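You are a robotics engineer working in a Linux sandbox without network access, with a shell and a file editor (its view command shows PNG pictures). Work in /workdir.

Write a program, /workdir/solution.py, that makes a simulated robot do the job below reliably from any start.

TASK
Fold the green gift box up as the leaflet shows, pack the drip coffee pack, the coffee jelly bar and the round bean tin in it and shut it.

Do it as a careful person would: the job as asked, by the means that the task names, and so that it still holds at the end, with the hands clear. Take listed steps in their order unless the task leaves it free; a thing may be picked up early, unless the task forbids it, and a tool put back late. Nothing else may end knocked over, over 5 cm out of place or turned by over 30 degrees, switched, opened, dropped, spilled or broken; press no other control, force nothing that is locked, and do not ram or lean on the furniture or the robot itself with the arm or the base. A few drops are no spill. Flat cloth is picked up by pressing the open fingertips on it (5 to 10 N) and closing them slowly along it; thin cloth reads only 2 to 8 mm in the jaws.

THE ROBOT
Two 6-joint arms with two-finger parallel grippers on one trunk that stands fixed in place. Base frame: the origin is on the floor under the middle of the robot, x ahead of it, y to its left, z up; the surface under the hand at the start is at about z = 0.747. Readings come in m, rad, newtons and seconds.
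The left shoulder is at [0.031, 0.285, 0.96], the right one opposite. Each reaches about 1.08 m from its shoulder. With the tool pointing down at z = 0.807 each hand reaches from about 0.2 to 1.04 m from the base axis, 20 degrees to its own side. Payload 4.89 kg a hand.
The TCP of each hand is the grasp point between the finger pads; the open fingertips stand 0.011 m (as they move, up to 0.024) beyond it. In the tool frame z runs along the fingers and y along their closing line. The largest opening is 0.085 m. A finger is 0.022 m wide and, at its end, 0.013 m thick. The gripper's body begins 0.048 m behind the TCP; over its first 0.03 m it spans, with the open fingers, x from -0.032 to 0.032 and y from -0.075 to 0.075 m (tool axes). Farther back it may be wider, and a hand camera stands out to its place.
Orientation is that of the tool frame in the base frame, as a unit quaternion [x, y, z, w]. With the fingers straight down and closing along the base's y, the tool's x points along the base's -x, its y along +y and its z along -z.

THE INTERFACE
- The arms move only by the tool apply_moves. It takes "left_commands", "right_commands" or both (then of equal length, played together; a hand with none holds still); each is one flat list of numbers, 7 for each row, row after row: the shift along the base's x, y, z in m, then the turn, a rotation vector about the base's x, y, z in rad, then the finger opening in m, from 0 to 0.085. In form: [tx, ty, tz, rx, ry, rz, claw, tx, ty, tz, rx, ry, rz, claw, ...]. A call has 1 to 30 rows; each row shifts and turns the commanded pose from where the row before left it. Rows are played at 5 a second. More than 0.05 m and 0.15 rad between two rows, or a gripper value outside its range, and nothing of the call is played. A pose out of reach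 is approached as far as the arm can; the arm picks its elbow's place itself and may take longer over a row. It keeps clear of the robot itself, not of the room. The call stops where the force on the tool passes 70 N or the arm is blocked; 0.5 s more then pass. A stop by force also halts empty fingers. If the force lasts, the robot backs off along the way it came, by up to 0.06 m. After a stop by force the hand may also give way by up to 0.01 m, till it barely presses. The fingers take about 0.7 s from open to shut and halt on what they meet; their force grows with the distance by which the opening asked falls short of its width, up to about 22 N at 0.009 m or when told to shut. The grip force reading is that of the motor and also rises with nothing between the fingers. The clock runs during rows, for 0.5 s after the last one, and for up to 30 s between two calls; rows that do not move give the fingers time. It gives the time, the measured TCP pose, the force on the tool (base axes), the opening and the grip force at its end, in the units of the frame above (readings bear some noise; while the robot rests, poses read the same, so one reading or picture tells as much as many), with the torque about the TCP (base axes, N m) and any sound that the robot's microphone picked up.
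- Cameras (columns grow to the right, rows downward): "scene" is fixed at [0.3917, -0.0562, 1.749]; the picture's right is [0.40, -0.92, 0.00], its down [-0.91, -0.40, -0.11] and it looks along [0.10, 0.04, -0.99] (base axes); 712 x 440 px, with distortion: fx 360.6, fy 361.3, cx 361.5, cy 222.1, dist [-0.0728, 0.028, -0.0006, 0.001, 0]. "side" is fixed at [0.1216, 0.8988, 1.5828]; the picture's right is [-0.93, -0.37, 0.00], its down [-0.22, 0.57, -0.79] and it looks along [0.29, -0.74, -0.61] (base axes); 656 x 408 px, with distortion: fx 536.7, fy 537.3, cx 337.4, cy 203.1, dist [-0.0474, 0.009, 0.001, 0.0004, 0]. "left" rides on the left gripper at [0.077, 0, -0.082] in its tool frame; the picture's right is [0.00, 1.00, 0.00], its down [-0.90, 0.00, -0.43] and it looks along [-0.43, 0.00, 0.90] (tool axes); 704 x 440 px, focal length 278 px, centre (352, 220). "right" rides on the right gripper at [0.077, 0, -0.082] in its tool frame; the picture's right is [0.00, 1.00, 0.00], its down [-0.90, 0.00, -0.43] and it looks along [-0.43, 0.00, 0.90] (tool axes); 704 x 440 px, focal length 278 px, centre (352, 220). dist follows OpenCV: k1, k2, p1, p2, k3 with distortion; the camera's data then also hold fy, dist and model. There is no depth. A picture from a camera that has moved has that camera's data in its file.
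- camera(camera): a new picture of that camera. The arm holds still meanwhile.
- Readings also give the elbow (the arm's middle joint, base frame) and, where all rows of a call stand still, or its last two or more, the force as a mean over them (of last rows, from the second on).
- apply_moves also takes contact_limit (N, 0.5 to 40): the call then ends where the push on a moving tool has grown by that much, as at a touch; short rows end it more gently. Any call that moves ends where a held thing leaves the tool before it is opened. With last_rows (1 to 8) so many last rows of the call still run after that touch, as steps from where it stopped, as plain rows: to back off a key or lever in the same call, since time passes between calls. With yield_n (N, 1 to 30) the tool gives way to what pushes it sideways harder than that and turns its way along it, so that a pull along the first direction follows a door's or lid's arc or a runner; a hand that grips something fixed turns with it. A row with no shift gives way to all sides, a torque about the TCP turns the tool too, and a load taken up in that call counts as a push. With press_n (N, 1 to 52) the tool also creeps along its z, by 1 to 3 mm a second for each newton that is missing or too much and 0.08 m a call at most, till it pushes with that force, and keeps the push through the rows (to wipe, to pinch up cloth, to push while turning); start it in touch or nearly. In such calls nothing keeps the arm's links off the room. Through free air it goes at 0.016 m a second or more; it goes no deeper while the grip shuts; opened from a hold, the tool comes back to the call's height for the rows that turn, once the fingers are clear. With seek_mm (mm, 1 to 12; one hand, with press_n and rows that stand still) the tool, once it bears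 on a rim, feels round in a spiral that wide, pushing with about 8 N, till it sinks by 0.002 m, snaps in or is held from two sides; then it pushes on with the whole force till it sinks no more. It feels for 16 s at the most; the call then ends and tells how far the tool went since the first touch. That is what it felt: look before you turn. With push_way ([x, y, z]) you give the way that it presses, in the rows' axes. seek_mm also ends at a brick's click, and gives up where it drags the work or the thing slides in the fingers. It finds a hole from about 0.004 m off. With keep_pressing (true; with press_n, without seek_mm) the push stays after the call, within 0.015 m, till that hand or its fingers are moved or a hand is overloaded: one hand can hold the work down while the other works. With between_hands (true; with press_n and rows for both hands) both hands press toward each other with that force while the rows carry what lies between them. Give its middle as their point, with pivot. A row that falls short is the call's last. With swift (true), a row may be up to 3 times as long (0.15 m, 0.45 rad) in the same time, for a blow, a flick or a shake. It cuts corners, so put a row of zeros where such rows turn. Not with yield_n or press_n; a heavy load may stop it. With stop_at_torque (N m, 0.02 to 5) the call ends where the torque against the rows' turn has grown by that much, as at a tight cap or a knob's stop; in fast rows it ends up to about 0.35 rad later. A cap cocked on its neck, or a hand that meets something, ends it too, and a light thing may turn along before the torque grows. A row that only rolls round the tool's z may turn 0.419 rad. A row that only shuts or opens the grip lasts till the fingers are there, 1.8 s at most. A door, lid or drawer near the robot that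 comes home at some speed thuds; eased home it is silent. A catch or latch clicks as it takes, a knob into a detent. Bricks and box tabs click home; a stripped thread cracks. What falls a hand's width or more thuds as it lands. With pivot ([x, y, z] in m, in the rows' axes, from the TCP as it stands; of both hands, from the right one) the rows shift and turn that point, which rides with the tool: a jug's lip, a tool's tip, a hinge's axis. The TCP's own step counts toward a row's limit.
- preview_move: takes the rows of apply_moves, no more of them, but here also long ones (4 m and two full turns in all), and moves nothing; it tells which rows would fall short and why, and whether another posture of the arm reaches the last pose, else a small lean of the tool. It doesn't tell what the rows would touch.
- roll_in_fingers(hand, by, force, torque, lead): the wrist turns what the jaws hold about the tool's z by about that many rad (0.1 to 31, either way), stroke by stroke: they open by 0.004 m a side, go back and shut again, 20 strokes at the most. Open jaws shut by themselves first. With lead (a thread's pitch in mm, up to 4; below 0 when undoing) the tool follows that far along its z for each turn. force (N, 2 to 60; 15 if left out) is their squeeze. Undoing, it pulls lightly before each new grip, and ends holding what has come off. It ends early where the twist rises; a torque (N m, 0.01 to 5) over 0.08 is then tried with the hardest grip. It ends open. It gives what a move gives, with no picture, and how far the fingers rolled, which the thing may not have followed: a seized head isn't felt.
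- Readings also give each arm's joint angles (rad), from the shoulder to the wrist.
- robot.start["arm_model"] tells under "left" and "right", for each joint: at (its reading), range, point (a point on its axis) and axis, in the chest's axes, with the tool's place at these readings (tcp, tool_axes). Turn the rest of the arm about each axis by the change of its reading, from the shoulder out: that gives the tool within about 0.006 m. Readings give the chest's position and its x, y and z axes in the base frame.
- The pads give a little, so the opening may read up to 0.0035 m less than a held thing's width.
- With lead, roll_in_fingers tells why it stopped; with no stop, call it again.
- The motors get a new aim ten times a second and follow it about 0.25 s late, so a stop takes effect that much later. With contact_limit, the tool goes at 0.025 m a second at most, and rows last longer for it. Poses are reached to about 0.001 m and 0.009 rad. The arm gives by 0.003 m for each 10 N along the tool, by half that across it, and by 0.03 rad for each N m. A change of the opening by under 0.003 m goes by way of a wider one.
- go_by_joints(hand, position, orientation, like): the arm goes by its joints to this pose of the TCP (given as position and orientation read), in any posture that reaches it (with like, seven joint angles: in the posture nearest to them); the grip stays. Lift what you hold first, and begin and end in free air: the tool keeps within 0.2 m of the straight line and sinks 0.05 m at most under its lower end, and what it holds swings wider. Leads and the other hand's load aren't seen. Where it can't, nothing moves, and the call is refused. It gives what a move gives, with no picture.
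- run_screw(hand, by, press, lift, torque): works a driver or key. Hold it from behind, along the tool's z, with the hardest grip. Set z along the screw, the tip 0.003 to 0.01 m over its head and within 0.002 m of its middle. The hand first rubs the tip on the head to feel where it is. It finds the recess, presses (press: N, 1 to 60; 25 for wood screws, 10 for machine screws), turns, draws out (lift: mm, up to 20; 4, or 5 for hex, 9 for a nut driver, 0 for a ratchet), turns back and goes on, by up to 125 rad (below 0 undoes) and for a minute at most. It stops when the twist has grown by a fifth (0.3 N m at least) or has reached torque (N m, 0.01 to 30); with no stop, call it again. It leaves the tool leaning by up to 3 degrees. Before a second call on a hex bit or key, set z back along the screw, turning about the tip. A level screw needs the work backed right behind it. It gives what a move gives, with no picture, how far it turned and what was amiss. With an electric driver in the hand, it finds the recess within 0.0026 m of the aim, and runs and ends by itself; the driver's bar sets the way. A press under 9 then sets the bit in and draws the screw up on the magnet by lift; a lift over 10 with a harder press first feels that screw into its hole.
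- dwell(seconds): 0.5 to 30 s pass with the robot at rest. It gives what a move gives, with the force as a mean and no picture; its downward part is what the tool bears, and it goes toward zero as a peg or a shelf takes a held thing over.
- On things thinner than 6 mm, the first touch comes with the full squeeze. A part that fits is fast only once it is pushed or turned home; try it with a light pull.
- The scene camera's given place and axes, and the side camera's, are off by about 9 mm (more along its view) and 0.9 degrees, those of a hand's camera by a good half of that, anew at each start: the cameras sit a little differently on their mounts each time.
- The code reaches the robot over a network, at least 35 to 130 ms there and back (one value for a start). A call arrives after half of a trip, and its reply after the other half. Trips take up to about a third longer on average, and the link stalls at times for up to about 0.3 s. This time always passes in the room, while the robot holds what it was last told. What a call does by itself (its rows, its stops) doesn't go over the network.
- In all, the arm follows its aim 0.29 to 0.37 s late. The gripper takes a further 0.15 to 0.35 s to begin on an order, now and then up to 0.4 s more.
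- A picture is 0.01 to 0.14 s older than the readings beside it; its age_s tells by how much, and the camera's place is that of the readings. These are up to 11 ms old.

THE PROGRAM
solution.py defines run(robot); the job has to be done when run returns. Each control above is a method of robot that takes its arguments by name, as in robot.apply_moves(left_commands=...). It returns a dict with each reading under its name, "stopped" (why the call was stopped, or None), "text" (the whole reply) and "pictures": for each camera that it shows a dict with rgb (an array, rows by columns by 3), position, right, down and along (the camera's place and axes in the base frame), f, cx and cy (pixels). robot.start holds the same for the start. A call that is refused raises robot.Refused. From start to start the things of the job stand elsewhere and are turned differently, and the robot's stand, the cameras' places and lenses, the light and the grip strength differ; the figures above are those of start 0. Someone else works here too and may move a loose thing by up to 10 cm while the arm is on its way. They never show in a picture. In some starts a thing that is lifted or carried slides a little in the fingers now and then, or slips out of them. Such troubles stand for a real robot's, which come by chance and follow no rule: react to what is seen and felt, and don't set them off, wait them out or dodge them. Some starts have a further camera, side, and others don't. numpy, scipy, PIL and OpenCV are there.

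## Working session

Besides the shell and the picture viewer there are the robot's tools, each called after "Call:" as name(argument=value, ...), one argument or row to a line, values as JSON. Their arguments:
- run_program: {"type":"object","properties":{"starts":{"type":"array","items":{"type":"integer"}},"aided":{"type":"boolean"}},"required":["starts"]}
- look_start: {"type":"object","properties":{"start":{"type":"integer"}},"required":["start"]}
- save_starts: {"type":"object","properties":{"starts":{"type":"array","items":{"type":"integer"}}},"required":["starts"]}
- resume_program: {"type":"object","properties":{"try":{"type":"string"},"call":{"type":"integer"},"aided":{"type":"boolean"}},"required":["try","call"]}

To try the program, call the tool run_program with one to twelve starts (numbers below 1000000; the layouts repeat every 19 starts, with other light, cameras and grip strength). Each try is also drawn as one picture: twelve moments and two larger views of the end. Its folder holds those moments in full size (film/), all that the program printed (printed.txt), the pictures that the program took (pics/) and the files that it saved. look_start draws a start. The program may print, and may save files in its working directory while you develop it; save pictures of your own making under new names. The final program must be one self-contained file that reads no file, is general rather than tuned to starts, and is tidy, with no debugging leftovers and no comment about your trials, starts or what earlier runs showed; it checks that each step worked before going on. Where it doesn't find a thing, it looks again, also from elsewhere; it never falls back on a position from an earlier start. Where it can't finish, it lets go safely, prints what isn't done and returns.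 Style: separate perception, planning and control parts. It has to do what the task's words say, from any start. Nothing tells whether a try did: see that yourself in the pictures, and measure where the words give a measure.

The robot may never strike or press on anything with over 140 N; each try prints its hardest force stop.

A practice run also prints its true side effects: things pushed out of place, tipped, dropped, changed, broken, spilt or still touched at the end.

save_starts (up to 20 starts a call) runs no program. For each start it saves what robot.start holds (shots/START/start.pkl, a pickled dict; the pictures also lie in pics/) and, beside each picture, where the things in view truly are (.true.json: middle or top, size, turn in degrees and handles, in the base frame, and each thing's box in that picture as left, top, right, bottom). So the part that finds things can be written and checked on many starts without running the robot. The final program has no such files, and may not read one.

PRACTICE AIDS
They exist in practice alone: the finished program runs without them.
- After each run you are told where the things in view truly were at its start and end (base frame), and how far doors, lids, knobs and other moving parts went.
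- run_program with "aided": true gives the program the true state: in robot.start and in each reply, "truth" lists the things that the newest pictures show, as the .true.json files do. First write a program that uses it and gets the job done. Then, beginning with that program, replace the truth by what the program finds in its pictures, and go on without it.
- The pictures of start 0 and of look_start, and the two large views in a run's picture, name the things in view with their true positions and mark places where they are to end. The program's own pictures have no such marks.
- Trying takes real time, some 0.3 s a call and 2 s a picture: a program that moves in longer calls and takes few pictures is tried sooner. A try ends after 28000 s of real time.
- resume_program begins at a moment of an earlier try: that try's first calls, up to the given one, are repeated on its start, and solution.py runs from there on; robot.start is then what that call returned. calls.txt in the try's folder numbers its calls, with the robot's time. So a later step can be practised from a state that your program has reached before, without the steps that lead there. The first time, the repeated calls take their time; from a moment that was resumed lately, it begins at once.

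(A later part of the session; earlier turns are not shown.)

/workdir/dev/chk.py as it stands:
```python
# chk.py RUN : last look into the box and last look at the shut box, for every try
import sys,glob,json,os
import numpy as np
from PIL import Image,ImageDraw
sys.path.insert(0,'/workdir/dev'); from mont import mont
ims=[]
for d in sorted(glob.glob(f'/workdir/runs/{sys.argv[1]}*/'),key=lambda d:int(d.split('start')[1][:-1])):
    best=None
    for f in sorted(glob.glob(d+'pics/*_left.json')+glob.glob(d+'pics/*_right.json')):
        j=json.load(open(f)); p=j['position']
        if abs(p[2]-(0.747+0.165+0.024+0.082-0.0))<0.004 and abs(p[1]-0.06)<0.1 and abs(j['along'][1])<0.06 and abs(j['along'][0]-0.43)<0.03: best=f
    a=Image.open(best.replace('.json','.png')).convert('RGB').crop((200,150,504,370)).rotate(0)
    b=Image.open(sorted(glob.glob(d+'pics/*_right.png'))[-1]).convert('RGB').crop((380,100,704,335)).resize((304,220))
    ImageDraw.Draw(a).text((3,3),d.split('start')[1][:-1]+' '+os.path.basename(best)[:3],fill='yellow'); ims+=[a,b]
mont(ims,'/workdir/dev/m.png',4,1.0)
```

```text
truly, parts that move: green gift box right inner wall turns from 90 (shut) to 0 (open) degrees: 0 at the start, 0 to 107.5 on the way, 91.4 at the end; green gift box right wall top turns from 90 (shut) to 0 (open) degrees: 0 at the start, -0.3 to 98 on the way, 88 at the end; green gift box right outer wall turns from 90 (shut) to 0 (open) degrees: -0 at the start, -0 to 90.4 on the way, 89.6 at the end; green gift box right front ear turns from 90 (shut) to 0 (open) degrees: -0 at the start, -0 to 131.8 on the way, 89.5 at the end; green gift box left inner wall turns from 90 (shut) to 0 (open) degrees: 0 at the start, 0 to 97.9 on the way, 90.9 at the end; green gift box right back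 ear turns from 90 (shut) to 0 (open) degrees: 0 at the start, 0 to 140.9 on the way, 89.5 at the end; green gift box left wall top turns from 90 (shut) to 0 (open) degrees: 0 at the start, 0 to 100.4 on the way, 88.4 at the end; green gift box left outer wall turns from 90 (shut) to 0 (open) degrees: -0 at the start, -0 to 89.8 on the way, 89.6 at the end
The box is folded, packed and shut.

start 208: the program ran to its end; ended at 790 s after 519 calls; force stops 0; side effects: none; picture: runs/061_start208/film.png
truly, at the start (base frame, m): green gift box middle [0.549, 0.041, 0.748], turned -150.0 degrees; drip coffee pack middle [0.638, 0.278, 0.758], turned 162.0 degrees; green gift box inside top [0.551, 0.038, 0.749], turned -150.0 degrees; coffee jelly bar middle [0.491, 0.367, 0.757], turned 136.0 degrees; round bean tin middle [0.599, -0.309, 0.758], turned 116.0 degrees; green gift box right lid wing middle [0.546, -0.164, 0.748], turned to 0.0 degrees (shut 90.0, open 0.0); green gift box right back ear middle [0.495, -0.09, 0.748], turned to 0.0 degrees (shut 90.0, open 0.0); green gift box lid middle [0.637, -0.109, 0.748], turned to -0.0 degrees (shut 90.0, open 0.0); green gift box back wall middle [0.593, -0.034, 0.748], turned to -0.0 degrees (shut 90.0, open 0.0); green gift box tuck flap middle [0.68, -0.181, 0.748], turned to -0.0 degrees (shut 90.0, open 0.0); green gift box right outer wall middle [0.443, -0.021, 0.748], turned to -0.0 degrees (shut 90.0, open 0.0); green gift box right wall top middle [0.413, -0.038, 0.748], turned to -0.0 degrees (shut 90.0, open 0.0); green gift box right inner wall middle [0.384, -0.056, 0.748], turned to -0.0 degrees (shut 90.0, open 0.0); green gift box left lid wing middle [0.73, -0.056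, 0.748], turned to 0.0 degrees (shut 90.0, open 0.0); green gift box left back ear middle [0.69, 0.024, 0.748], turned to 0.0 degrees (shut 90.0, open 0.0); green gift box left front ear middle [0.602, 0.173, 0.748], turned to -0.0 degrees (shut 90.0, open 0.0)
truly, at the end (base frame, m): green gift box middle [0.595, 0.078, 0.748], turned -91.0 degrees; drip coffee pack middle [0.59, 0.131, 0.76], turned 178.0 degrees; green gift box inside top [0.599, 0.078, 0.749], turned -91.0 degrees; coffee jelly bar middle [0.592, 0.019, 0.759], turned 180.0 degrees; round bean tin middle [0.592, 0.07, 0.76], turned 115.0 degrees; green gift box left wall top middle [0.597, 0.167, 0.812], turned to 88.3 degrees (shut 90.0, open 0.0); green gift box right wall top middle [0.593, -0.011, 0.812], turned to 88.4 degrees (shut 90.0, open 0.0); green gift box left lid wing middle [0.599, 0.161, 0.79], turned to 89.0 degrees (shut 90.0, open 0.0); green gift box right lid wing middle [0.595, -0.005, 0.79], turned to 89.0 degrees (shut 90.0, open 0.0); green gift box left outer wall middle [0.597, 0.169, 0.78], turned to 89.6 degrees (shut 90.0, open 0.0); green gift box left inner wall middle [0.597, 0.164, 0.781], turned to 91.1 degrees (shut 90.0, open 0.0); green gift box right outer wall middle [0.593, -0.013, 0.78], turned to 89.6 degrees (shut 90.0, open 0.0); green gift box left front ear middle [0.566, 0.167, 0.779], turned to 89.5 degrees (shut 90.0, open 0.0); green gift box left back ear middle [0.629, 0.166, 0.779], turned to 89.5 degrees (shut 90.0, open 0.0); green gift box right inner wall middle [0.593, -0.008, 0.781], turned to 91.0 degrees (shut 90.0, open 0.0); green gift box right back ear middle [0.626, -0.011, 0.779], turned to 89.5 degrees (shut 90.0, open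 0.0)
truly, parts that move: green gift box right lid wing turns from 90 (shut) to 0 (open) degrees: 0 at the start, -7.6 to 96.4 on the way, 89 at the end; green gift box right back ear turns from 90 (shut) to 0 (open) degrees: 0 at the start, 0 to 141.5 on the way, 89.5 at the end; green gift box lid turns from 90 (shut) to 0 (open) degrees: -0 at the start, -7 to 90.4 on the way, 90.4 at the end; green gift box back wall turns from 90 (shut) to 0 (open) degrees: -0 at the start, -0.1 to 134.3 on the way, 87.9 at the end; green gift box tuck flap turns from 90 (shut) to 0 (open) degrees: -0 at the start, -0 to 134 on the way, 88.9 at the end; green gift box right outer wall turns from 90 (shut) to 0 (open) degrees: -0 at the start, -0 to 92.7 on the way, 89.6 at the end; green gift box right wall top turns from 90 (shut) to 0 (open) degrees: -0 at the start, -0.1 to 102.8 on the way, 88.4 at the end; green gift box right inner wall turns from 90 (shut) to 0 (open) degrees: -0 at the start, -0.1 to 94.6 on the way, 91 at the end
Trouble: stopped in row 3 (left hand): the held thing left the tool.
The box is folded, packed and shut.

start 212: the program ran to its end; ended at 795 s after 509 calls; force stops 0; side effects: none; picture: runs/061_start212/film.png
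truly, at the start (base frame, m): green gift box middle [0.642, 0.098, 0.748], turned -72.0 degrees; drip coffee pack middle [0.875, 0.339, 0.758], turned 31.0 degrees; green gift box inside top [0.646, 0.099, 0.749], turned -72.0 degrees; coffee jelly bar middle [0.854, 0.203, 0.759], turned 39.0 degrees; round bean tin middle [0.691, -0.2, 0.758], turned 104.0 degrees; green gift box left inner wall middle [0.584, 0.28, 0.748], turned to -0.0 degrees (shut 90.0, open 0.0); green gift box left wall top middle [0.594, 0.247, 0.748], turned to -0.0 degrees (shut 90.0, open 0.0); green gift box right front ear middle [0.595, -0.037, 0.748], turned to -0.0 degrees (shut 90.0, open 0.0); green gift box left outer wall middle [0.604, 0.215, 0.748], turned to 0.0 degrees (shut 90.0, open 0.0); green gift box left back ear middle [0.69, 0.232, 0.748], turned to 0.0 degrees (shut 90.0, open 0.0); green gift box right wall top middle [0.69, -0.052, 0.748], turned to -0.0 degrees (shut 90.0, open 0.0); green gift box right inner wall middle [0.701, -0.084, 0.748], turned to -0.0 degrees (shut 90.0, open 0.0); green gift box right outer wall middle [0.68, -0.019, 0.748], turned to -0.0 degrees (shut 90.0, open 0.0); green gift box left front ear middle [0.525, 0.179, 0.748], turned to 0.0 degrees (shut 90.0, open 0.0); green gift box front wall middle [0.559, 0.071, 0.748], turned to 0.0 degrees (shut 90.0, open 0.0); green gift box left lid wing middle [0.777, 0.253, 0.748], turned to 0.0 degrees (shut 90.0, open 0.0)
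truly, at the end (base frame, m): green gift box middle [0.599, 0.066, 0.748], turned -91.0 degrees; drip coffee pack middle [0.598, 0.118, 0.76], turned -2.0 degrees; green gift box inside top [0.603, 0.066, 0.749], turned -91.0 degrees; coffee jelly bar middle [0.598, 0.008, 0.759], turned 0.0 degrees; round bean tin middle [0.595, 0.058, 0.76], turned 96.0 degrees; green gift box left wall top middle [0.6, 0.154, 0.812], turned to 87.3 degrees (shut 90.0, open 0.0); green gift box right wall top middle [0.598, -0.023, 0.812], turned to 88.4 degrees (shut 90.0, open 0.0); green gift box left lid wing middle [0.598, 0.148, 0.789], turned to 89.0 degrees (shut 90.0, open 0.0); green gift box right lid wing middle [0.597, -0.017, 0.789], turned to 89.0 degrees (shut 90.0, open 0.0); green gift box left outer wall middle [0.6, 0.157, 0.78], turned to 89.6 degrees (shut 90.0, open 0.0); green gift box right outer wall middle [0.598, -0.025, 0.78], turned to 89.6 degrees (shut 90.0, open 0.0); green gift box left inner wall middle [0.6, 0.151, 0.781], turned to 92.1 degrees (shut 90.0, open 0.0); green gift box right inner wall middle [0.598, -0.02, 0.781], turned to 91.0 degrees (shut 90.0, open 0.0); green gift box left front ear middle [0.568, 0.155, 0.779], turned to 89.5 degrees (shut 90.0, open 0.0); green gift box left back ear middle [0.631, 0.154, 0.778], turned to 89.5 degrees (shut 90.0, open 0.0); green gift box right back ear middle [0.629, -0.023, 0.778], turned to 89.5 degrees (shut 90.0, open 0.0)
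truly, parts that move: green gift box left inner wall turns from 90 (shut) to 0 (open) degrees: -0 at the start, -0 to 96.5 on the way, 92.1 at the end; green gift box left wall top turns from 90 (shut) to 0 (open) degrees: -0 at the start, -0.1 to 103.6 on the way, 87.3 at the end; green gift box right front ear turns from 90 (shut) to 0 (open) degrees: -0 at the start, -0 to 136.1 on the way, 89.5 at the end; green gift box left outer wall turns from 90 (shut) to 0 (open) degrees: 0 at the start, -0.6 to 90.7 on the way, 89.6 at the end; green gift box left back ear turns from 90 (shut) to 0 (open) degrees: 0 at the start, 0 to 138.7 on the way, 89.5 at the end; green gift box right wall top turns from 90 (shut) to 0 (open) degrees: -0 at the start, -0 to 103.3 on the way, 88.4 at the end; green gift box right inner wall turns from 90 (shut) to 0 (open) degrees: -0 at the start, -0 to 95.3 on the way, 91 at the end; green gift box right outer wall turns from 90 (shut) to 0 (open) degrees: -0 at the start, -0.5 to 90.4 on the way, 89.6 at the end
Trouble: the left inner wall did not come flat.
The box is folded, packed and shut.

start 215: the program ran to its end; ended at 722 s after 463 calls; force stops 0; side effects: none; picture: runs/061_start215/film.png
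truly, at the start (base frame, m): green gift box middle [0.684, 0.066, 0.748], turned -46.0 degrees; drip coffee pack middle [0.8, 0.398, 0.758], turned -82.0 degrees; green gift box inside top [0.687, 0.069, 0.749], turned -46.0 degrees; coffee jelly bar middle [0.888, 0.399, 0.757], turned -110.0 degrees; round bean tin middle [0.766, -0.199, 0.758], turned 126.0 degrees; green gift box left inner wall middle [0.55, 0.203, 0.748], turned to -0.0 degrees (shut 90.0, open 0.0); green gift box front wall middle [0.621, 0.005, 0.748], turned to 0.0 degrees (shut 90.0, open 0.0); green gift box right front ear middle [0.701, -0.075, 0.748], turned to -0.0 degrees (shut 90.0, open 0.0); green gift box left wall top middle [0.574, 0.179, 0.748], turned to -0.0 degrees (shut 90.0, open 0.0); green gift box left back ear middle [0.666, 0.208, 0.748], turned to 0.0 degrees (shut 90.0, open 0.0); green gift box left lid wing middle [0.735, 0.265, 0.748], turned to 0.0 degrees (shut 90.0, open 0.0); green gift box left outer wall middle [0.598, 0.154, 0.748], turned to -0.0 degrees (shut 90.0, open 0.0); green gift box left front ear middle [0.543, 0.087, 0.748], turned to -0.0 degrees (shut 90.0, open 0.0); green gift box right outer wall middle [0.77, -0.022, 0.748], turned to -0.0 degrees (shut 90.0, open 0.0); green gift box right wall top middle [0.794, -0.046, 0.748], turned to 0.0 degrees (shut 90.0, open 0.0); green gift box right inner wall middle [0.817, -0.07, 0.748], turned to 0.0 degrees (shut 90.0, open 0.0)
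truly, at the end (base frame, m): green gift box middle [0.647, 0.075, 0.748], turned -90.0 degrees; drip coffee pack middle [0.64, 0.123, 0.76], turned 0.0 degrees; green gift box inside top [0.651, 0.075, 0.749], turned -90.0 degrees; coffee jelly bar middle [0.651, 0.013, 0.759], turned 180.0 degrees; round bean tin middle [0.648, 0.066, 0.76], turned 123.0 degrees; green gift box right wall top middle [0.646, -0.014, 0.812], turned to 88.3 degrees (shut 90.0, open 0.0); green gift box left wall top middle [0.648, 0.163, 0.812], turned to 88.3 degrees (shut 90.0, open 0.0); green gift box right lid wing middle [0.648, -0.008, 0.788], turned to 89.0 degrees (shut 90.0, open 0.0); green gift box left lid wing middle [0.649, 0.158, 0.788], turned to 89.0 degrees (shut 90.0, open 0.0); green gift box right outer wall middle [0.646, -0.016, 0.78], turned to 89.6 degrees (shut 90.0, open 0.0); green gift box left outer wall middle [0.648, 0.166, 0.78], turned to 89.6 degrees (shut 90.0, open 0.0); green gift box right inner wall middle [0.646, -0.011, 0.781], turned to 91.0 degrees (shut 90.0, open 0.0); green gift box left inner wall middle [0.648, 0.16, 0.781], turned to 91.1 degrees (shut 90.0, open 0.0); green gift box right back ear middle [0.678, -0.014, 0.779], turned to 89.5 degrees (shut 90.0, open 0.0); green gift box left front ear middle [0.616, 0.163, 0.779], turned to 89.5 degrees (shut 90.0, open 0.0); green gift box left back ear middle [0.679, 0.163, 0.779], turned to 89.5 degrees (shut 90.0, open 0.0)
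truly, parts that move: green gift box left inner wall turns from 90 (shut) to 0 (open) degrees: -0 at the start, -0 to 96.4 on the way, 91.1 at the end; green gift box front wall turns from 90 (shut) to 0 (open) degrees: 0 at the start, -23.4 to 136.3 on the way, 88.6 at the end; green gift box right front ear turns from 90 (shut) to 0 (open) degrees: -0 at the start, -0 to 141.2 on the way, 89.5 at the end; green gift box left wall top turns from 90 (shut) to 0 (open) degrees: -0 at the start, -0.1 to 102.7 on the way, 88.3 at the end; green gift box left back ear turns from 90 (shut) to 0 (open) degrees: 0 at the start, 0 to 138.9 on the way, 89.5 at the end; green gift box left lid wing turns from 90 (shut) to 0 (open) degrees: 0 at the start, 0 to 100.1 on the way, 89 at the end; green gift box left outer wall turns from 90 (shut) to 0 (open) degrees: -0 at the start, -0.4 to 90.4 on the way, 89.6 at the end; green gift box left front ear turns from 90 (shut) to 0 (open) degrees: -0 at the start, -0 to 133.4 on the way, 89.5 at the end
The box is folded, packed and shut.

start 218: the program ran to its end; ended at 749 s after 481 calls; force stops 0; side effects: none; picture: runs/061_start218/film.png
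truly, at the start (base frame, m): green gift box middle [0.751, -0.028, 0.748], turned -83.0 degrees; drip coffee pack middle [0.823, 0.254, 0.758], turned -75.0 degrees; green gift box inside top [0.755, -0.027, 0.749], turned -83.0 degrees; coffee jelly bar middle [0.685, 0.322, 0.757], turned 58.0 degrees; round bean tin middle [0.788, -0.318, 0.758], turned 115.0 degrees; green gift box right front ear middle [0.679, -0.151, 0.748], turned to -0.0 degrees (shut 90.0, open 0.0); green gift box right inner wall middle [0.775, -0.217, 0.748], turned to 0.0 degrees (shut 90.0, open 0.0); green gift box right wall top middle [0.771, -0.184, 0.748], turned to 0.0 degrees (shut 90.0, open 0.0); green gift box right outer wall middle [0.766, -0.15, 0.748], turned to -0.0 degrees (shut 90.0, open 0.0); green gift box left front ear middle [0.651, 0.074, 0.748], turned to -0.0 degrees (shut 90.0, open 0.0); green gift box left inner wall middle [0.727, 0.162, 0.748], turned to 0.0 degrees (shut 90.0, open 0.0); green gift box left wall top middle [0.731, 0.128, 0.748], turned to 0.0 degrees (shut 90.0, open 0.0); green gift box front wall middle [0.664, -0.039, 0.748], turned to 0.0 degrees (shut 90.0, open 0.0); green gift box left outer wall middle [0.736, 0.094, 0.748], turned to -0.0 degrees (shut 90.0, open 0.0); green gift box right back ear middle [0.851, -0.129, 0.748], turned to 0.0 degrees (shut 90.0, open 0.0); green gift box left back ear middle [0.823, 0.095, 0.748], turned to 0.0 degrees (shut 90.0, open 0.0)
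truly, at the end (base frame, m): green gift box middle [0.654, 0.063, 0.748], turned -90.0 degrees; drip coffee pack middle [0.651, 0.114, 0.76], turned 0.0 degrees; green gift box inside top [0.658, 0.063, 0.749], turned -90.0 degrees; coffee jelly bar middle [0.652, 0.004, 0.759], turned -2.0 degrees; round bean tin middle [0.654, 0.055, 0.76], turned 113.0 degrees; green gift box left wall top middle [0.654, 0.152, 0.812], turned to 88.3 degrees (shut 90.0, open 0.0); green gift box right wall top middle [0.653, -0.026, 0.812], turned to 88.1 degrees (shut 90.0, open 0.0); green gift box left lid wing middle [0.654, 0.146, 0.789], turned to 89.0 degrees (shut 90.0, open 0.0); green gift box left outer wall middle [0.654, 0.154, 0.78], turned to 89.6 degrees (shut 90.0, open 0.0); green gift box right lid wing middle [0.653, -0.02, 0.789], turned to 89.0 degrees (shut 90.0, open 0.0); green gift box left inner wall middle [0.654, 0.149, 0.781], turned to 91.0 degrees (shut 90.0, open 0.0); green gift box right outer wall middle [0.653, -0.028, 0.78], turned to 89.6 degrees (shut 90.0, open 0.0); green gift box left front ear middle [0.623, 0.152, 0.779], turned to 89.5 degrees (shut 90.0, open 0.0); green gift box left back ear middle [0.686, 0.152, 0.778], turned to 89.5 degrees (shut 90.0, open 0.0); green gift box right inner wall middle [0.653, -0.023, 0.781], turned to 91.2 degrees (shut 90.0, open 0.0); green gift box right back ear middle [0.684, -0.026, 0.778], turned to 89.5 degrees (shut 90.0, open 0.0)
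truly, parts that move: green gift box right front ear turns from 90 (shut) to 0 (open) degrees: -0 at the start, -0 to 138 on the way, 89.5 at the end; green gift box right inner wall turns from 90 (shut) to 0 (open) degrees: 0 at the start, 0 to 107.1 on the way, 91.2 at the end; green gift box right wall top turns from 90 (shut) to 0 (open) degrees: 0 at the start, -0.4 to 98.3 on the way, 88.1 at the end; green gift box right outer wall turns from 90 (shut) to 0 (open) degrees: -0 at the start, -0 to 90.4 on the way, 89.6 at the end; green gift box left front ear turns from 90 (shut) to 0 (open) degrees: -0 at the start, -0.1 to 131 on the way, 89.5 at the end; green gift box left inner wall turns from 90 (shut) to 0 (open) degrees: 0 at the start, 0 to 107 on the way, 91 at the end; green gift box left wall top turns from 90 (shut) to 0 (open) degrees: 0 at the start, 0 to 98.8 on the way, 88.3 at the end; green gift box front wall turns from 90 (shut) to 0 (open) degrees: 0 at the start, -24.6 to 136.3 on the way, 89.1 at the end
The box is folded, packed and shut.

start 222: the program ran to its end; ended at 774 s after 470 calls; force stops 0; side effects: none; picture: runs/061_start222/film.png
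truly, at the start (base frame, m): green gift box middle [0.715, 0.079, 0.748], turned -129.0 degrees; drip coffee pack middle [0.646, 0.267, 0.758], turned -55.0 degrees; green gift box inside top [0.718, 0.076, 0.749], turned -129.0 degrees; coffee jelly bar middle [0.861, 0.333, 0.757], turned -118.0 degrees; round bean tin middle [0.728, -0.373, 0.758], turned -95.0 degrees; green gift box right inner wall middle [0.596, -0.071, 0.748], turned to 0.0 degrees (shut 90.0, open 0.0); green gift box right wall top middle [0.617, -0.045, 0.748], turned to 0.0 degrees (shut 90.0, open 0.0); green gift box right outer wall middle [0.638, -0.018, 0.748], turned to -0.0 degrees (shut 90.0, open 0.0); green gift box right back ear middle [0.712, -0.064, 0.748], turned to 0.0 degrees (shut 90.0, open 0.0); green gift box right front ear middle [0.577, 0.044, 0.748], turned to -0.0 degrees (shut 90.0, open 0.0); green gift box right lid wing middle [0.786, -0.114, 0.748], turned to 0.0 degrees (shut 90.0, open 0.0); green gift box left front ear middle [0.718, 0.221, 0.748], turned to -0.0 degrees (shut 90.0, open 0.0); green gift box front wall middle [0.646, 0.133, 0.748], turned to 0.0 degrees (shut 90.0, open 0.0); green gift box back wall middle [0.784, 0.024, 0.748], turned to -0.0 degrees (shut 90.0, open 0.0); green gift box lid middle [0.852, -0.03, 0.748], turned to -0.0 degrees (shut 90.0, open 0.0); green gift box left outer wall middle [0.791, 0.175, 0.748], turned to -0.0 degrees (shut 90.0, open 0.0)
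truly, at the end (base frame, m): round bean tin middle [0.654, 0.059, 0.76], turned -102.0 degrees; green gift box left wall top middle [0.661, 0.155, 0.812], turned to 88.5 degrees (shut 90.0, open 0.0); green gift box right wall top middle [0.652, -0.022, 0.812], turned to 88.3 degrees (shut 90.0, open 0.0); green gift box left lid wing middle [0.66, 0.149, 0.789], turned to 89.0 degrees (shut 90.0, open 0.0); green gift box right lid wing middle [0.651, -0.016, 0.789], turned to 89.0 degrees (shut 90.0, open 0.0); green gift box left outer wall middle [0.661, 0.157, 0.78], turned to 89.6 degrees (shut 90.0, open 0.0); green gift box right outer wall middle [0.652, -0.024, 0.78], turned to 89.6 degrees (shut 90.0, open 0.0); green gift box left inner wall middle [0.661, 0.152, 0.781], turned to 90.9 degrees (shut 90.0, open 0.0); green gift box left front ear middle [0.629, 0.157, 0.779], turned to 89.5 degrees (shut 90.0, open 0.0); green gift box right inner wall middle [0.652, -0.019, 0.781], turned to 91.1 degrees (shut 90.0, open 0.0); green gift box right back ear middle [0.683, -0.024, 0.778], turned to 89.5 degrees (shut 90.0, open 0.0); green gift box left back ear middle [0.692, 0.153, 0.778], turned to 89.5 degrees (shut 90.0, open 0.0); green gift box right front ear middle [0.62, -0.02, 0.779], turned to 89.5 degrees (shut 90.0, open 0.0); green gift box lid middle [0.657, 0.066, 0.813], turned to 88.4 degrees (shut 90.0, open 0.0); green gift box tuck flap middle [0.602, 0.069, 0.785], turned to 91.1 degrees (shut 90.0, open 0.0); green gift box front wall middle [0.6, 0.069, 0.78], turned to 89.1 degrees (shut 90.0, open 0.0)
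truly, parts that move: green gift box right inner wall turns from 90 (shut) to 0 (open) degrees: 0 at the start, 0 to 95.8 on the way, 91.1 at the end; green gift box right wall top turns from 90 (shut) to 0 (open) degrees: 0 at the start, -0.4 to 103.5 on the way, 88.3 at the end; green gift box right outer wall turns from 90 (shut) to 0 (open) degrees: -0 at the start, -0 to 91.4 on the way, 89.6 at the end; green gift box right back ear turns from 90 (shut) to 0 (open) degrees: 0 at the start, 0 to 140 on the way, 89.5 at the end; green gift box right front ear turns from 90 (shut) to 0 (open) degrees: -0 at the start, -0 to 135 on the way, 89.5 at the end; green gift box right lid wing turns from 90 (shut) to 0 (open) degrees: 0 at the start, -9 to 92.7 on the way, 89 at the end; green gift box left front ear turns from 90 (shut) to 0 (open) degrees: -0 at the start, -0.3 to 134.2 on the way, 89.5 at the end; green gift box front wall turns from 90 (shut) to 0 (open) degrees: 0 at the start, -26 to 136.3 on the way, 89.1 at the end
The box is folded, packed and shut.

start 223: the program ran to its end; ended at 810 s after 511 calls; force stops 0; side effects: none; picture: runs/061_start223/film.png
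truly, at the start (base frame, m): green gift box middle [0.748, -0.01, 0.748], turned -36.0 degrees; drip coffee pack middle [0.669, 0.207, 0.758], turned 22.0 degrees; green gift box inside top [0.75, -0.007, 0.749], turned -36.0 degrees; coffee jelly bar middle [0.822, 0.326, 0.757], turned -119.0 degrees; round bean tin middle [0.707, -0.296, 0.758], turned -104.0 degrees; green gift box left inner wall middle [0.593, 0.102, 0.748], turned to -0.0 degrees (shut 90.0, open 0.0); green gift box left front ear middle [0.605, -0.013, 0.748], turned to -0.0 degrees (shut 90.0, open 0.0); green gift box left wall top middle [0.621, 0.082, 0.748], turned to -0.0 degrees (shut 90.0, open 0.0); green gift box front wall middle [0.696, -0.081, 0.748], turned to 0.0 degrees (shut 90.0, open 0.0); green gift box left outer wall middle [0.648, 0.062, 0.748], turned to -0.0 degrees (shut 90.0, open 0.0); green gift box left back ear middle [0.707, 0.126, 0.748], turned to 0.0 degrees (shut 90.0, open 0.0); green gift box right front ear middle [0.788, -0.147, 0.748], turned to -0.0 degrees (shut 90.0, open 0.0); green gift box left lid wing middle [0.765, 0.194, 0.748], turned to 0.0 degrees (shut 90.0, open 0.0); green gift box back wall middle [0.8, 0.061, 0.748], turned to -0.0 degrees (shut 90.0, open 0.0); green gift box right outer wall middle [0.847, -0.083, 0.748], turned to -0.0 degrees (shut 90.0, open 0.0)
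truly, at the end (base frame, m): green gift box middle [0.669, 0.07, 0.748], turned -91.0 degrees; drip coffee pack middle [0.667, 0.123, 0.76], turned -1.0 degrees; coffee jelly bar middle [0.67, 0.011, 0.759], turned 179.0 degrees; round bean tin middle [0.669, 0.062, 0.76], turned -107.0 degrees; green gift box left wall top middle [0.671, 0.159, 0.812], turned to 88.3 degrees (shut 90.0, open 0.0); green gift box right wall top middle [0.668, -0.018, 0.812], turned to 88.4 degrees (shut 90.0, open 0.0); green gift box left lid wing middle [0.671, 0.153, 0.789], turned to 89.0 degrees (shut 90.0, open 0.0); green gift box right lid wing middle [0.668, -0.013, 0.789], turned to 89.0 degrees (shut 90.0, open 0.0); green gift box left outer wall middle [0.671, 0.161, 0.78], turned to 89.6 degrees (shut 90.0, open 0.0); green gift box right outer wall middle [0.668, -0.021, 0.78], turned to 89.6 degrees (shut 90.0, open 0.0); green gift box left inner wall middle [0.671, 0.156, 0.781], turned to 91.0 degrees (shut 90.0, open 0.0); green gift box right inner wall middle [0.668, -0.016, 0.781], turned to 91.0 degrees (shut 90.0, open 0.0); green gift box left front ear middle [0.639, 0.16, 0.779], turned to 89.5 degrees (shut 90.0, open 0.0); green gift box right front ear middle [0.636, -0.018, 0.779], turned to 89.5 degrees (shut 90.0, open 0.0); green gift box left back ear middle [0.702, 0.158, 0.779], turned to 89.5 degrees (shut 90.0, open 0.0); green gift box lid middle [0.671, 0.07, 0.813], turned to 89.6 degrees (shut 90.0, open 0.0)
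truly, parts that move: green gift box left inner wall turns from 90 (shut) to 0 (open) degrees: -0 at the start, -0 to 95.3 on the way, 91 at the end; green gift box left front ear turns from 90 (shut) to 0 (open) degrees: -0 at the start, -0 to 132.7 on the way, 89.5 at the end; green gift box left wall top turns from 90 (shut) to 0 (open) degrees: -0 at the start, -0.3 to 102.4 on the way, 88.3 at the end; green gift box front wall turns from 90 (shut) to 0 (open) degrees: 0 at the start, -26.6 to 136.1 on the way, 88.7 at the end; green gift box left outer wall turns from 90 (shut) to 0 (open) degrees: -0 at the start, -0 to 90.1 on the way, 89.6 at the end; green gift box left back ear turns from 90 (shut) to 0 (open) degrees: 0 at the start, 0 to 137.5 on the way, 89.5 at the end; green gift box right front ear turns from 90 (shut) to 0 (open) degrees: -0 at the start, -0 to 135.1 on the way, 89.5 at the end; green gift box left lid wing turns from 90 (shut) to 0 (open) degrees: 0 at the start, 0 to 95.5 on the way, 89 at the end
Trouble: stopped in row 7 (left hand): the held thing left the tool.
The box is folded, packed and shut.

start 226: the program ran to its end; ended at 802 s after 538 calls; force stops 0; side effects: none; picture: runs/061_start226/film.png
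truly, at the start (base frame, m): green gift box middle [0.613, 0.08, 0.748], turned -75.0 degrees; drip coffee pack middle [0.589, 0.318, 0.76], turned -12.0 degrees; green gift box inside top [0.617, 0.081, 0.749], turned -75.0 degrees; coffee jelly bar middle [0.783, 0.147, 0.759], turned -174.0 degrees; round bean tin middle [0.597, -0.225, 0.758], turned 21.0 degrees; green gift box right inner wall middle [0.663, -0.105, 0.748], turned to -0.0 degrees (shut 90.0, open 0.0); green gift box right wall top middle [0.654, -0.072, 0.748], turned to -0.0 degrees (shut 90.0, open 0.0); green gift box right front ear middle [0.559, -0.052, 0.748], turned to -0.0 degrees (shut 90.0, open 0.0); green gift box right outer wall middle [0.645, -0.039, 0.748], turned to -0.0 degrees (shut 90.0, open 0.0); green gift box right back ear middle [0.726, -0.007, 0.748], turned to 0.0 degrees (shut 90.0, open 0.0); green gift box front wall middle [0.528, 0.057, 0.748], turned to -0.0 degrees (shut 90.0, open 0.0); green gift box left inner wall middle [0.563, 0.264, 0.748], turned to -0.0 degrees (shut 90.0, open 0.0); green gift box right lid wing middle [0.81, 0.023, 0.748], turned to 0.0 degrees (shut 90.0, open 0.0); green gift box back wall middle [0.698, 0.103, 0.748], turned to 0.0 degrees (shut 90.0, open 0.0); green gift box left wall top middle [0.572, 0.232, 0.748], turned to -0.0 degrees (shut 90.0, open 0.0); green gift box left back ear middle [0.667, 0.212, 0.748], turned to 0.0 degrees (shut 90.0, open 0.0)
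truly, at the end (base frame, m): green gift box middle [0.591, 0.111, 0.748], turned -92.0 degrees; drip coffee pack middle [0.591, 0.16, 0.76], turned -3.0 degrees; green gift box inside top [0.595, 0.111, 0.749], turned -92.0 degrees; coffee jelly bar middle [0.586, 0.051, 0.759], turned 178.0 degrees; round bean tin middle [0.59, 0.101, 0.76], turned 24.0 degrees; green gift box right wall top middle [0.589, 0.022, 0.812], turned to 87.0 degrees (shut 90.0, open 0.0); green gift box left wall top middle [0.594, 0.2, 0.812], turned to 87.4 degrees (shut 90.0, open 0.0); green gift box right lid wing middle [0.589, 0.028, 0.788], turned to 89.0 degrees (shut 90.0, open 0.0); green gift box left lid wing middle [0.594, 0.194, 0.788], turned to 89.0 degrees (shut 90.0, open 0.0); green gift box right outer wall middle [0.589, 0.02, 0.78], turned to 89.6 degrees (shut 90.0, open 0.0); green gift box right inner wall middle [0.589, 0.025, 0.781], turned to 92.4 degrees (shut 90.0, open 0.0); green gift box left outer wall middle [0.594, 0.202, 0.78], turned to 89.6 degrees (shut 90.0, open 0.0); green gift box right back ear middle [0.62, 0.022, 0.779], turned to 89.5 degrees (shut 90.0, open 0.0); green gift box left inner wall middle [0.594, 0.197, 0.781], turned to 92.0 degrees (shut 90.0, open 0.0); green gift box right front ear middle [0.557, 0.024, 0.779], turned to 89.5 degrees (shut 90.0, open 0.0); green gift box left front ear middle [0.562, 0.201, 0.779], turned to 89.5 degrees (shut 90.0, open 0.0)
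truly, parts that move: green gift box right inner wall turns from 90 (shut) to 0 (open) degrees: -0 at the start, -0 to 94.6 on the way, 92.4 at the end; green gift box right wall top turns from 90 (shut) to 0 (open) degrees: -0 at the start, -0.4 to 103.6 on the way, 87 at the end; green gift box right front ear turns from 90 (shut) to 0 (open) degrees: -0 at the start, -0 to 134.1 on the way, 89.5 at the end; green gift box right outer wall turns from 90 (shut) to 0 (open) degrees: -0 at the start, -0.4 to 90.4 on the way, 89.6 at the end; green gift box right back ear turns from 90 (shut) to 0 (open) degrees: 0 at the start, 0 to 139.1 on the way, 89.5 at the end; green gift box front wall turns from 90 (shut) to 0 (open) degrees: -0 at the start, -25.1 to 136.9 on the way, 89.2 at the end; green gift box left inner wall turns from 90 (shut) to 0 (open) degrees: -0 at the start, -0 to 92.8 on the way, 92 at the end; green gift box right lid wing turns from 90 (shut) to 0 (open) degrees: 0 at the start, -10.3 to 94.6 on the way, 89 at the end
Trouble: stopped in row 7 (right hand): the held thing left the tool.
The box is folded, packed and shut.
```

```bash
cd /workdir; python3 dev/chk.py 061
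```

```text
(no output)
```

View /workdir/dev/m.png

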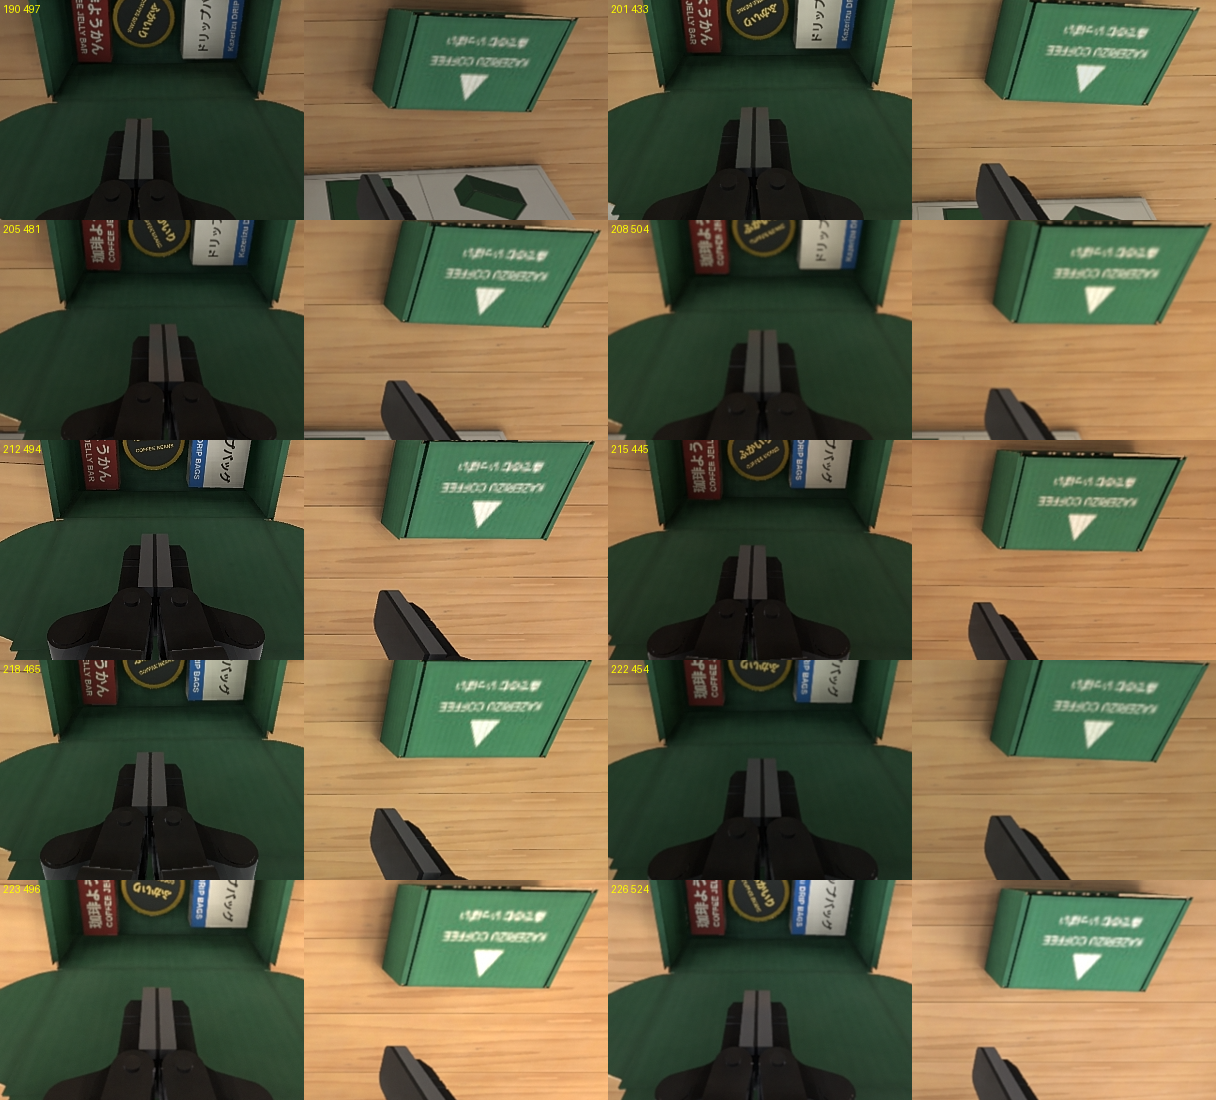

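```bash
cd /workdir; for s in 208 223 226; do echo == $s; grep -n -i "left the tool\|thud" runs/061_start$s/calls.txt | cut -c1-260; done; echo; head -c 900 runs/061_start208/calls.txt; ls runs/061_start208 | head; cat dev/dr.sh
```

```text
== 208
== 223
== 226

1 3.6 s apply_moves
2 3.7 s camera
3 3.9 s camera
4 7.9 s apply_moves
5 8.0 s camera
6 10.5 s apply_moves
7 10.6 s camera
8 10.7 s camera
9 14.8 s apply_moves
10 14.8 s camera
11 17.4 s apply_moves
12 17.5 s camera
13 17.7 s camera
14 17.8 s camera
15 18.0 s camera
16 24.4 s camera
17 24.6 s camera
18 24.7 s camera
19 28.8 s apply_moves
20 28.9 s camera
21 30.6 s apply_moves
22 30.7 s camera
23 33.0 s apply_moves
24 34.7 s apply_moves
25 36.8 s apply_moves
26 38.0 s apply_moves
27 39.9 s apply_moves
28 43.0 s apply_moves
29 45.0 s apply_moves
30 46.1 s apply_moves
31 47.3 s apply_moves
32 49.0 s apply_moves
33 49.1 s camera
34 49.2 s camera
35 49.4 s camera
36 50.9 s camera
37 51.1 s camera
38 51.2 s camera
39 54.8 s apply_moves
40 54.9 s camera
41 56.6 s apply_moves
42 56.7 s camera
43 59.0 s apply_moves
44 60.7 s apply_moves
45 62.6 s apply_moves
46 63.8 s apply_moves
47 65.1 s apply_mcalls.txt
film
film.png
pics
printed.txt
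solution.py
#!/bin/bash
# dr.sh RUN : drops, troubles and goods' moves
for d in /workdir/runs/$1*/; do echo "#### $(basename $d)"; python3 - $d <<'PY'
import sys,re
on=False
for l in open(sys.argv[1]+'log.txt'):
    l=l.strip()
    if l.startswith('== '):
        on=on or l.split()[1] in('11','12'); 
        if on: print('==',l.split()[1],end=' ')
    elif not on: continue
    elif l.startswith(('!!','DROP','Trace')) or 'Error' in l: print('\n'+l[:90],end=' ')
    elif l.startswith('GOOD'):
        m=re.search(r'q([\d.]+) e\(([-\d.]+),([-\d.]+),([-\d.]+)',l)
        if not m: print(f'[{l.split()[1]} no {l.split()[2][:3]}]',end=' ')
        elif float(m[1])<0.45 or max(abs(float(m[2])),abs(float(m[3])))>4 or abs(float(m[4]))>6: print('['+l[5:]+']',end=' ')
    elif re.match(r'\d+ \d+s',l):
        g=[x for x in re.findall(r'(?:cof|jel|bea)=\([^)]*\)',l) if int(x.split(',')[2])<58]
        if g and not 'slide' in l: print(l.split()[0],l.split()[2].split(':')[0] if ':' in l.split()[2] else '',*g,end='; ')
        elif 'slide' in l and ' y=' in l: print('SLIDE',*re.findall(r' ([xy]=-?\d+)',l),end='; ')
print()
PY
done
```

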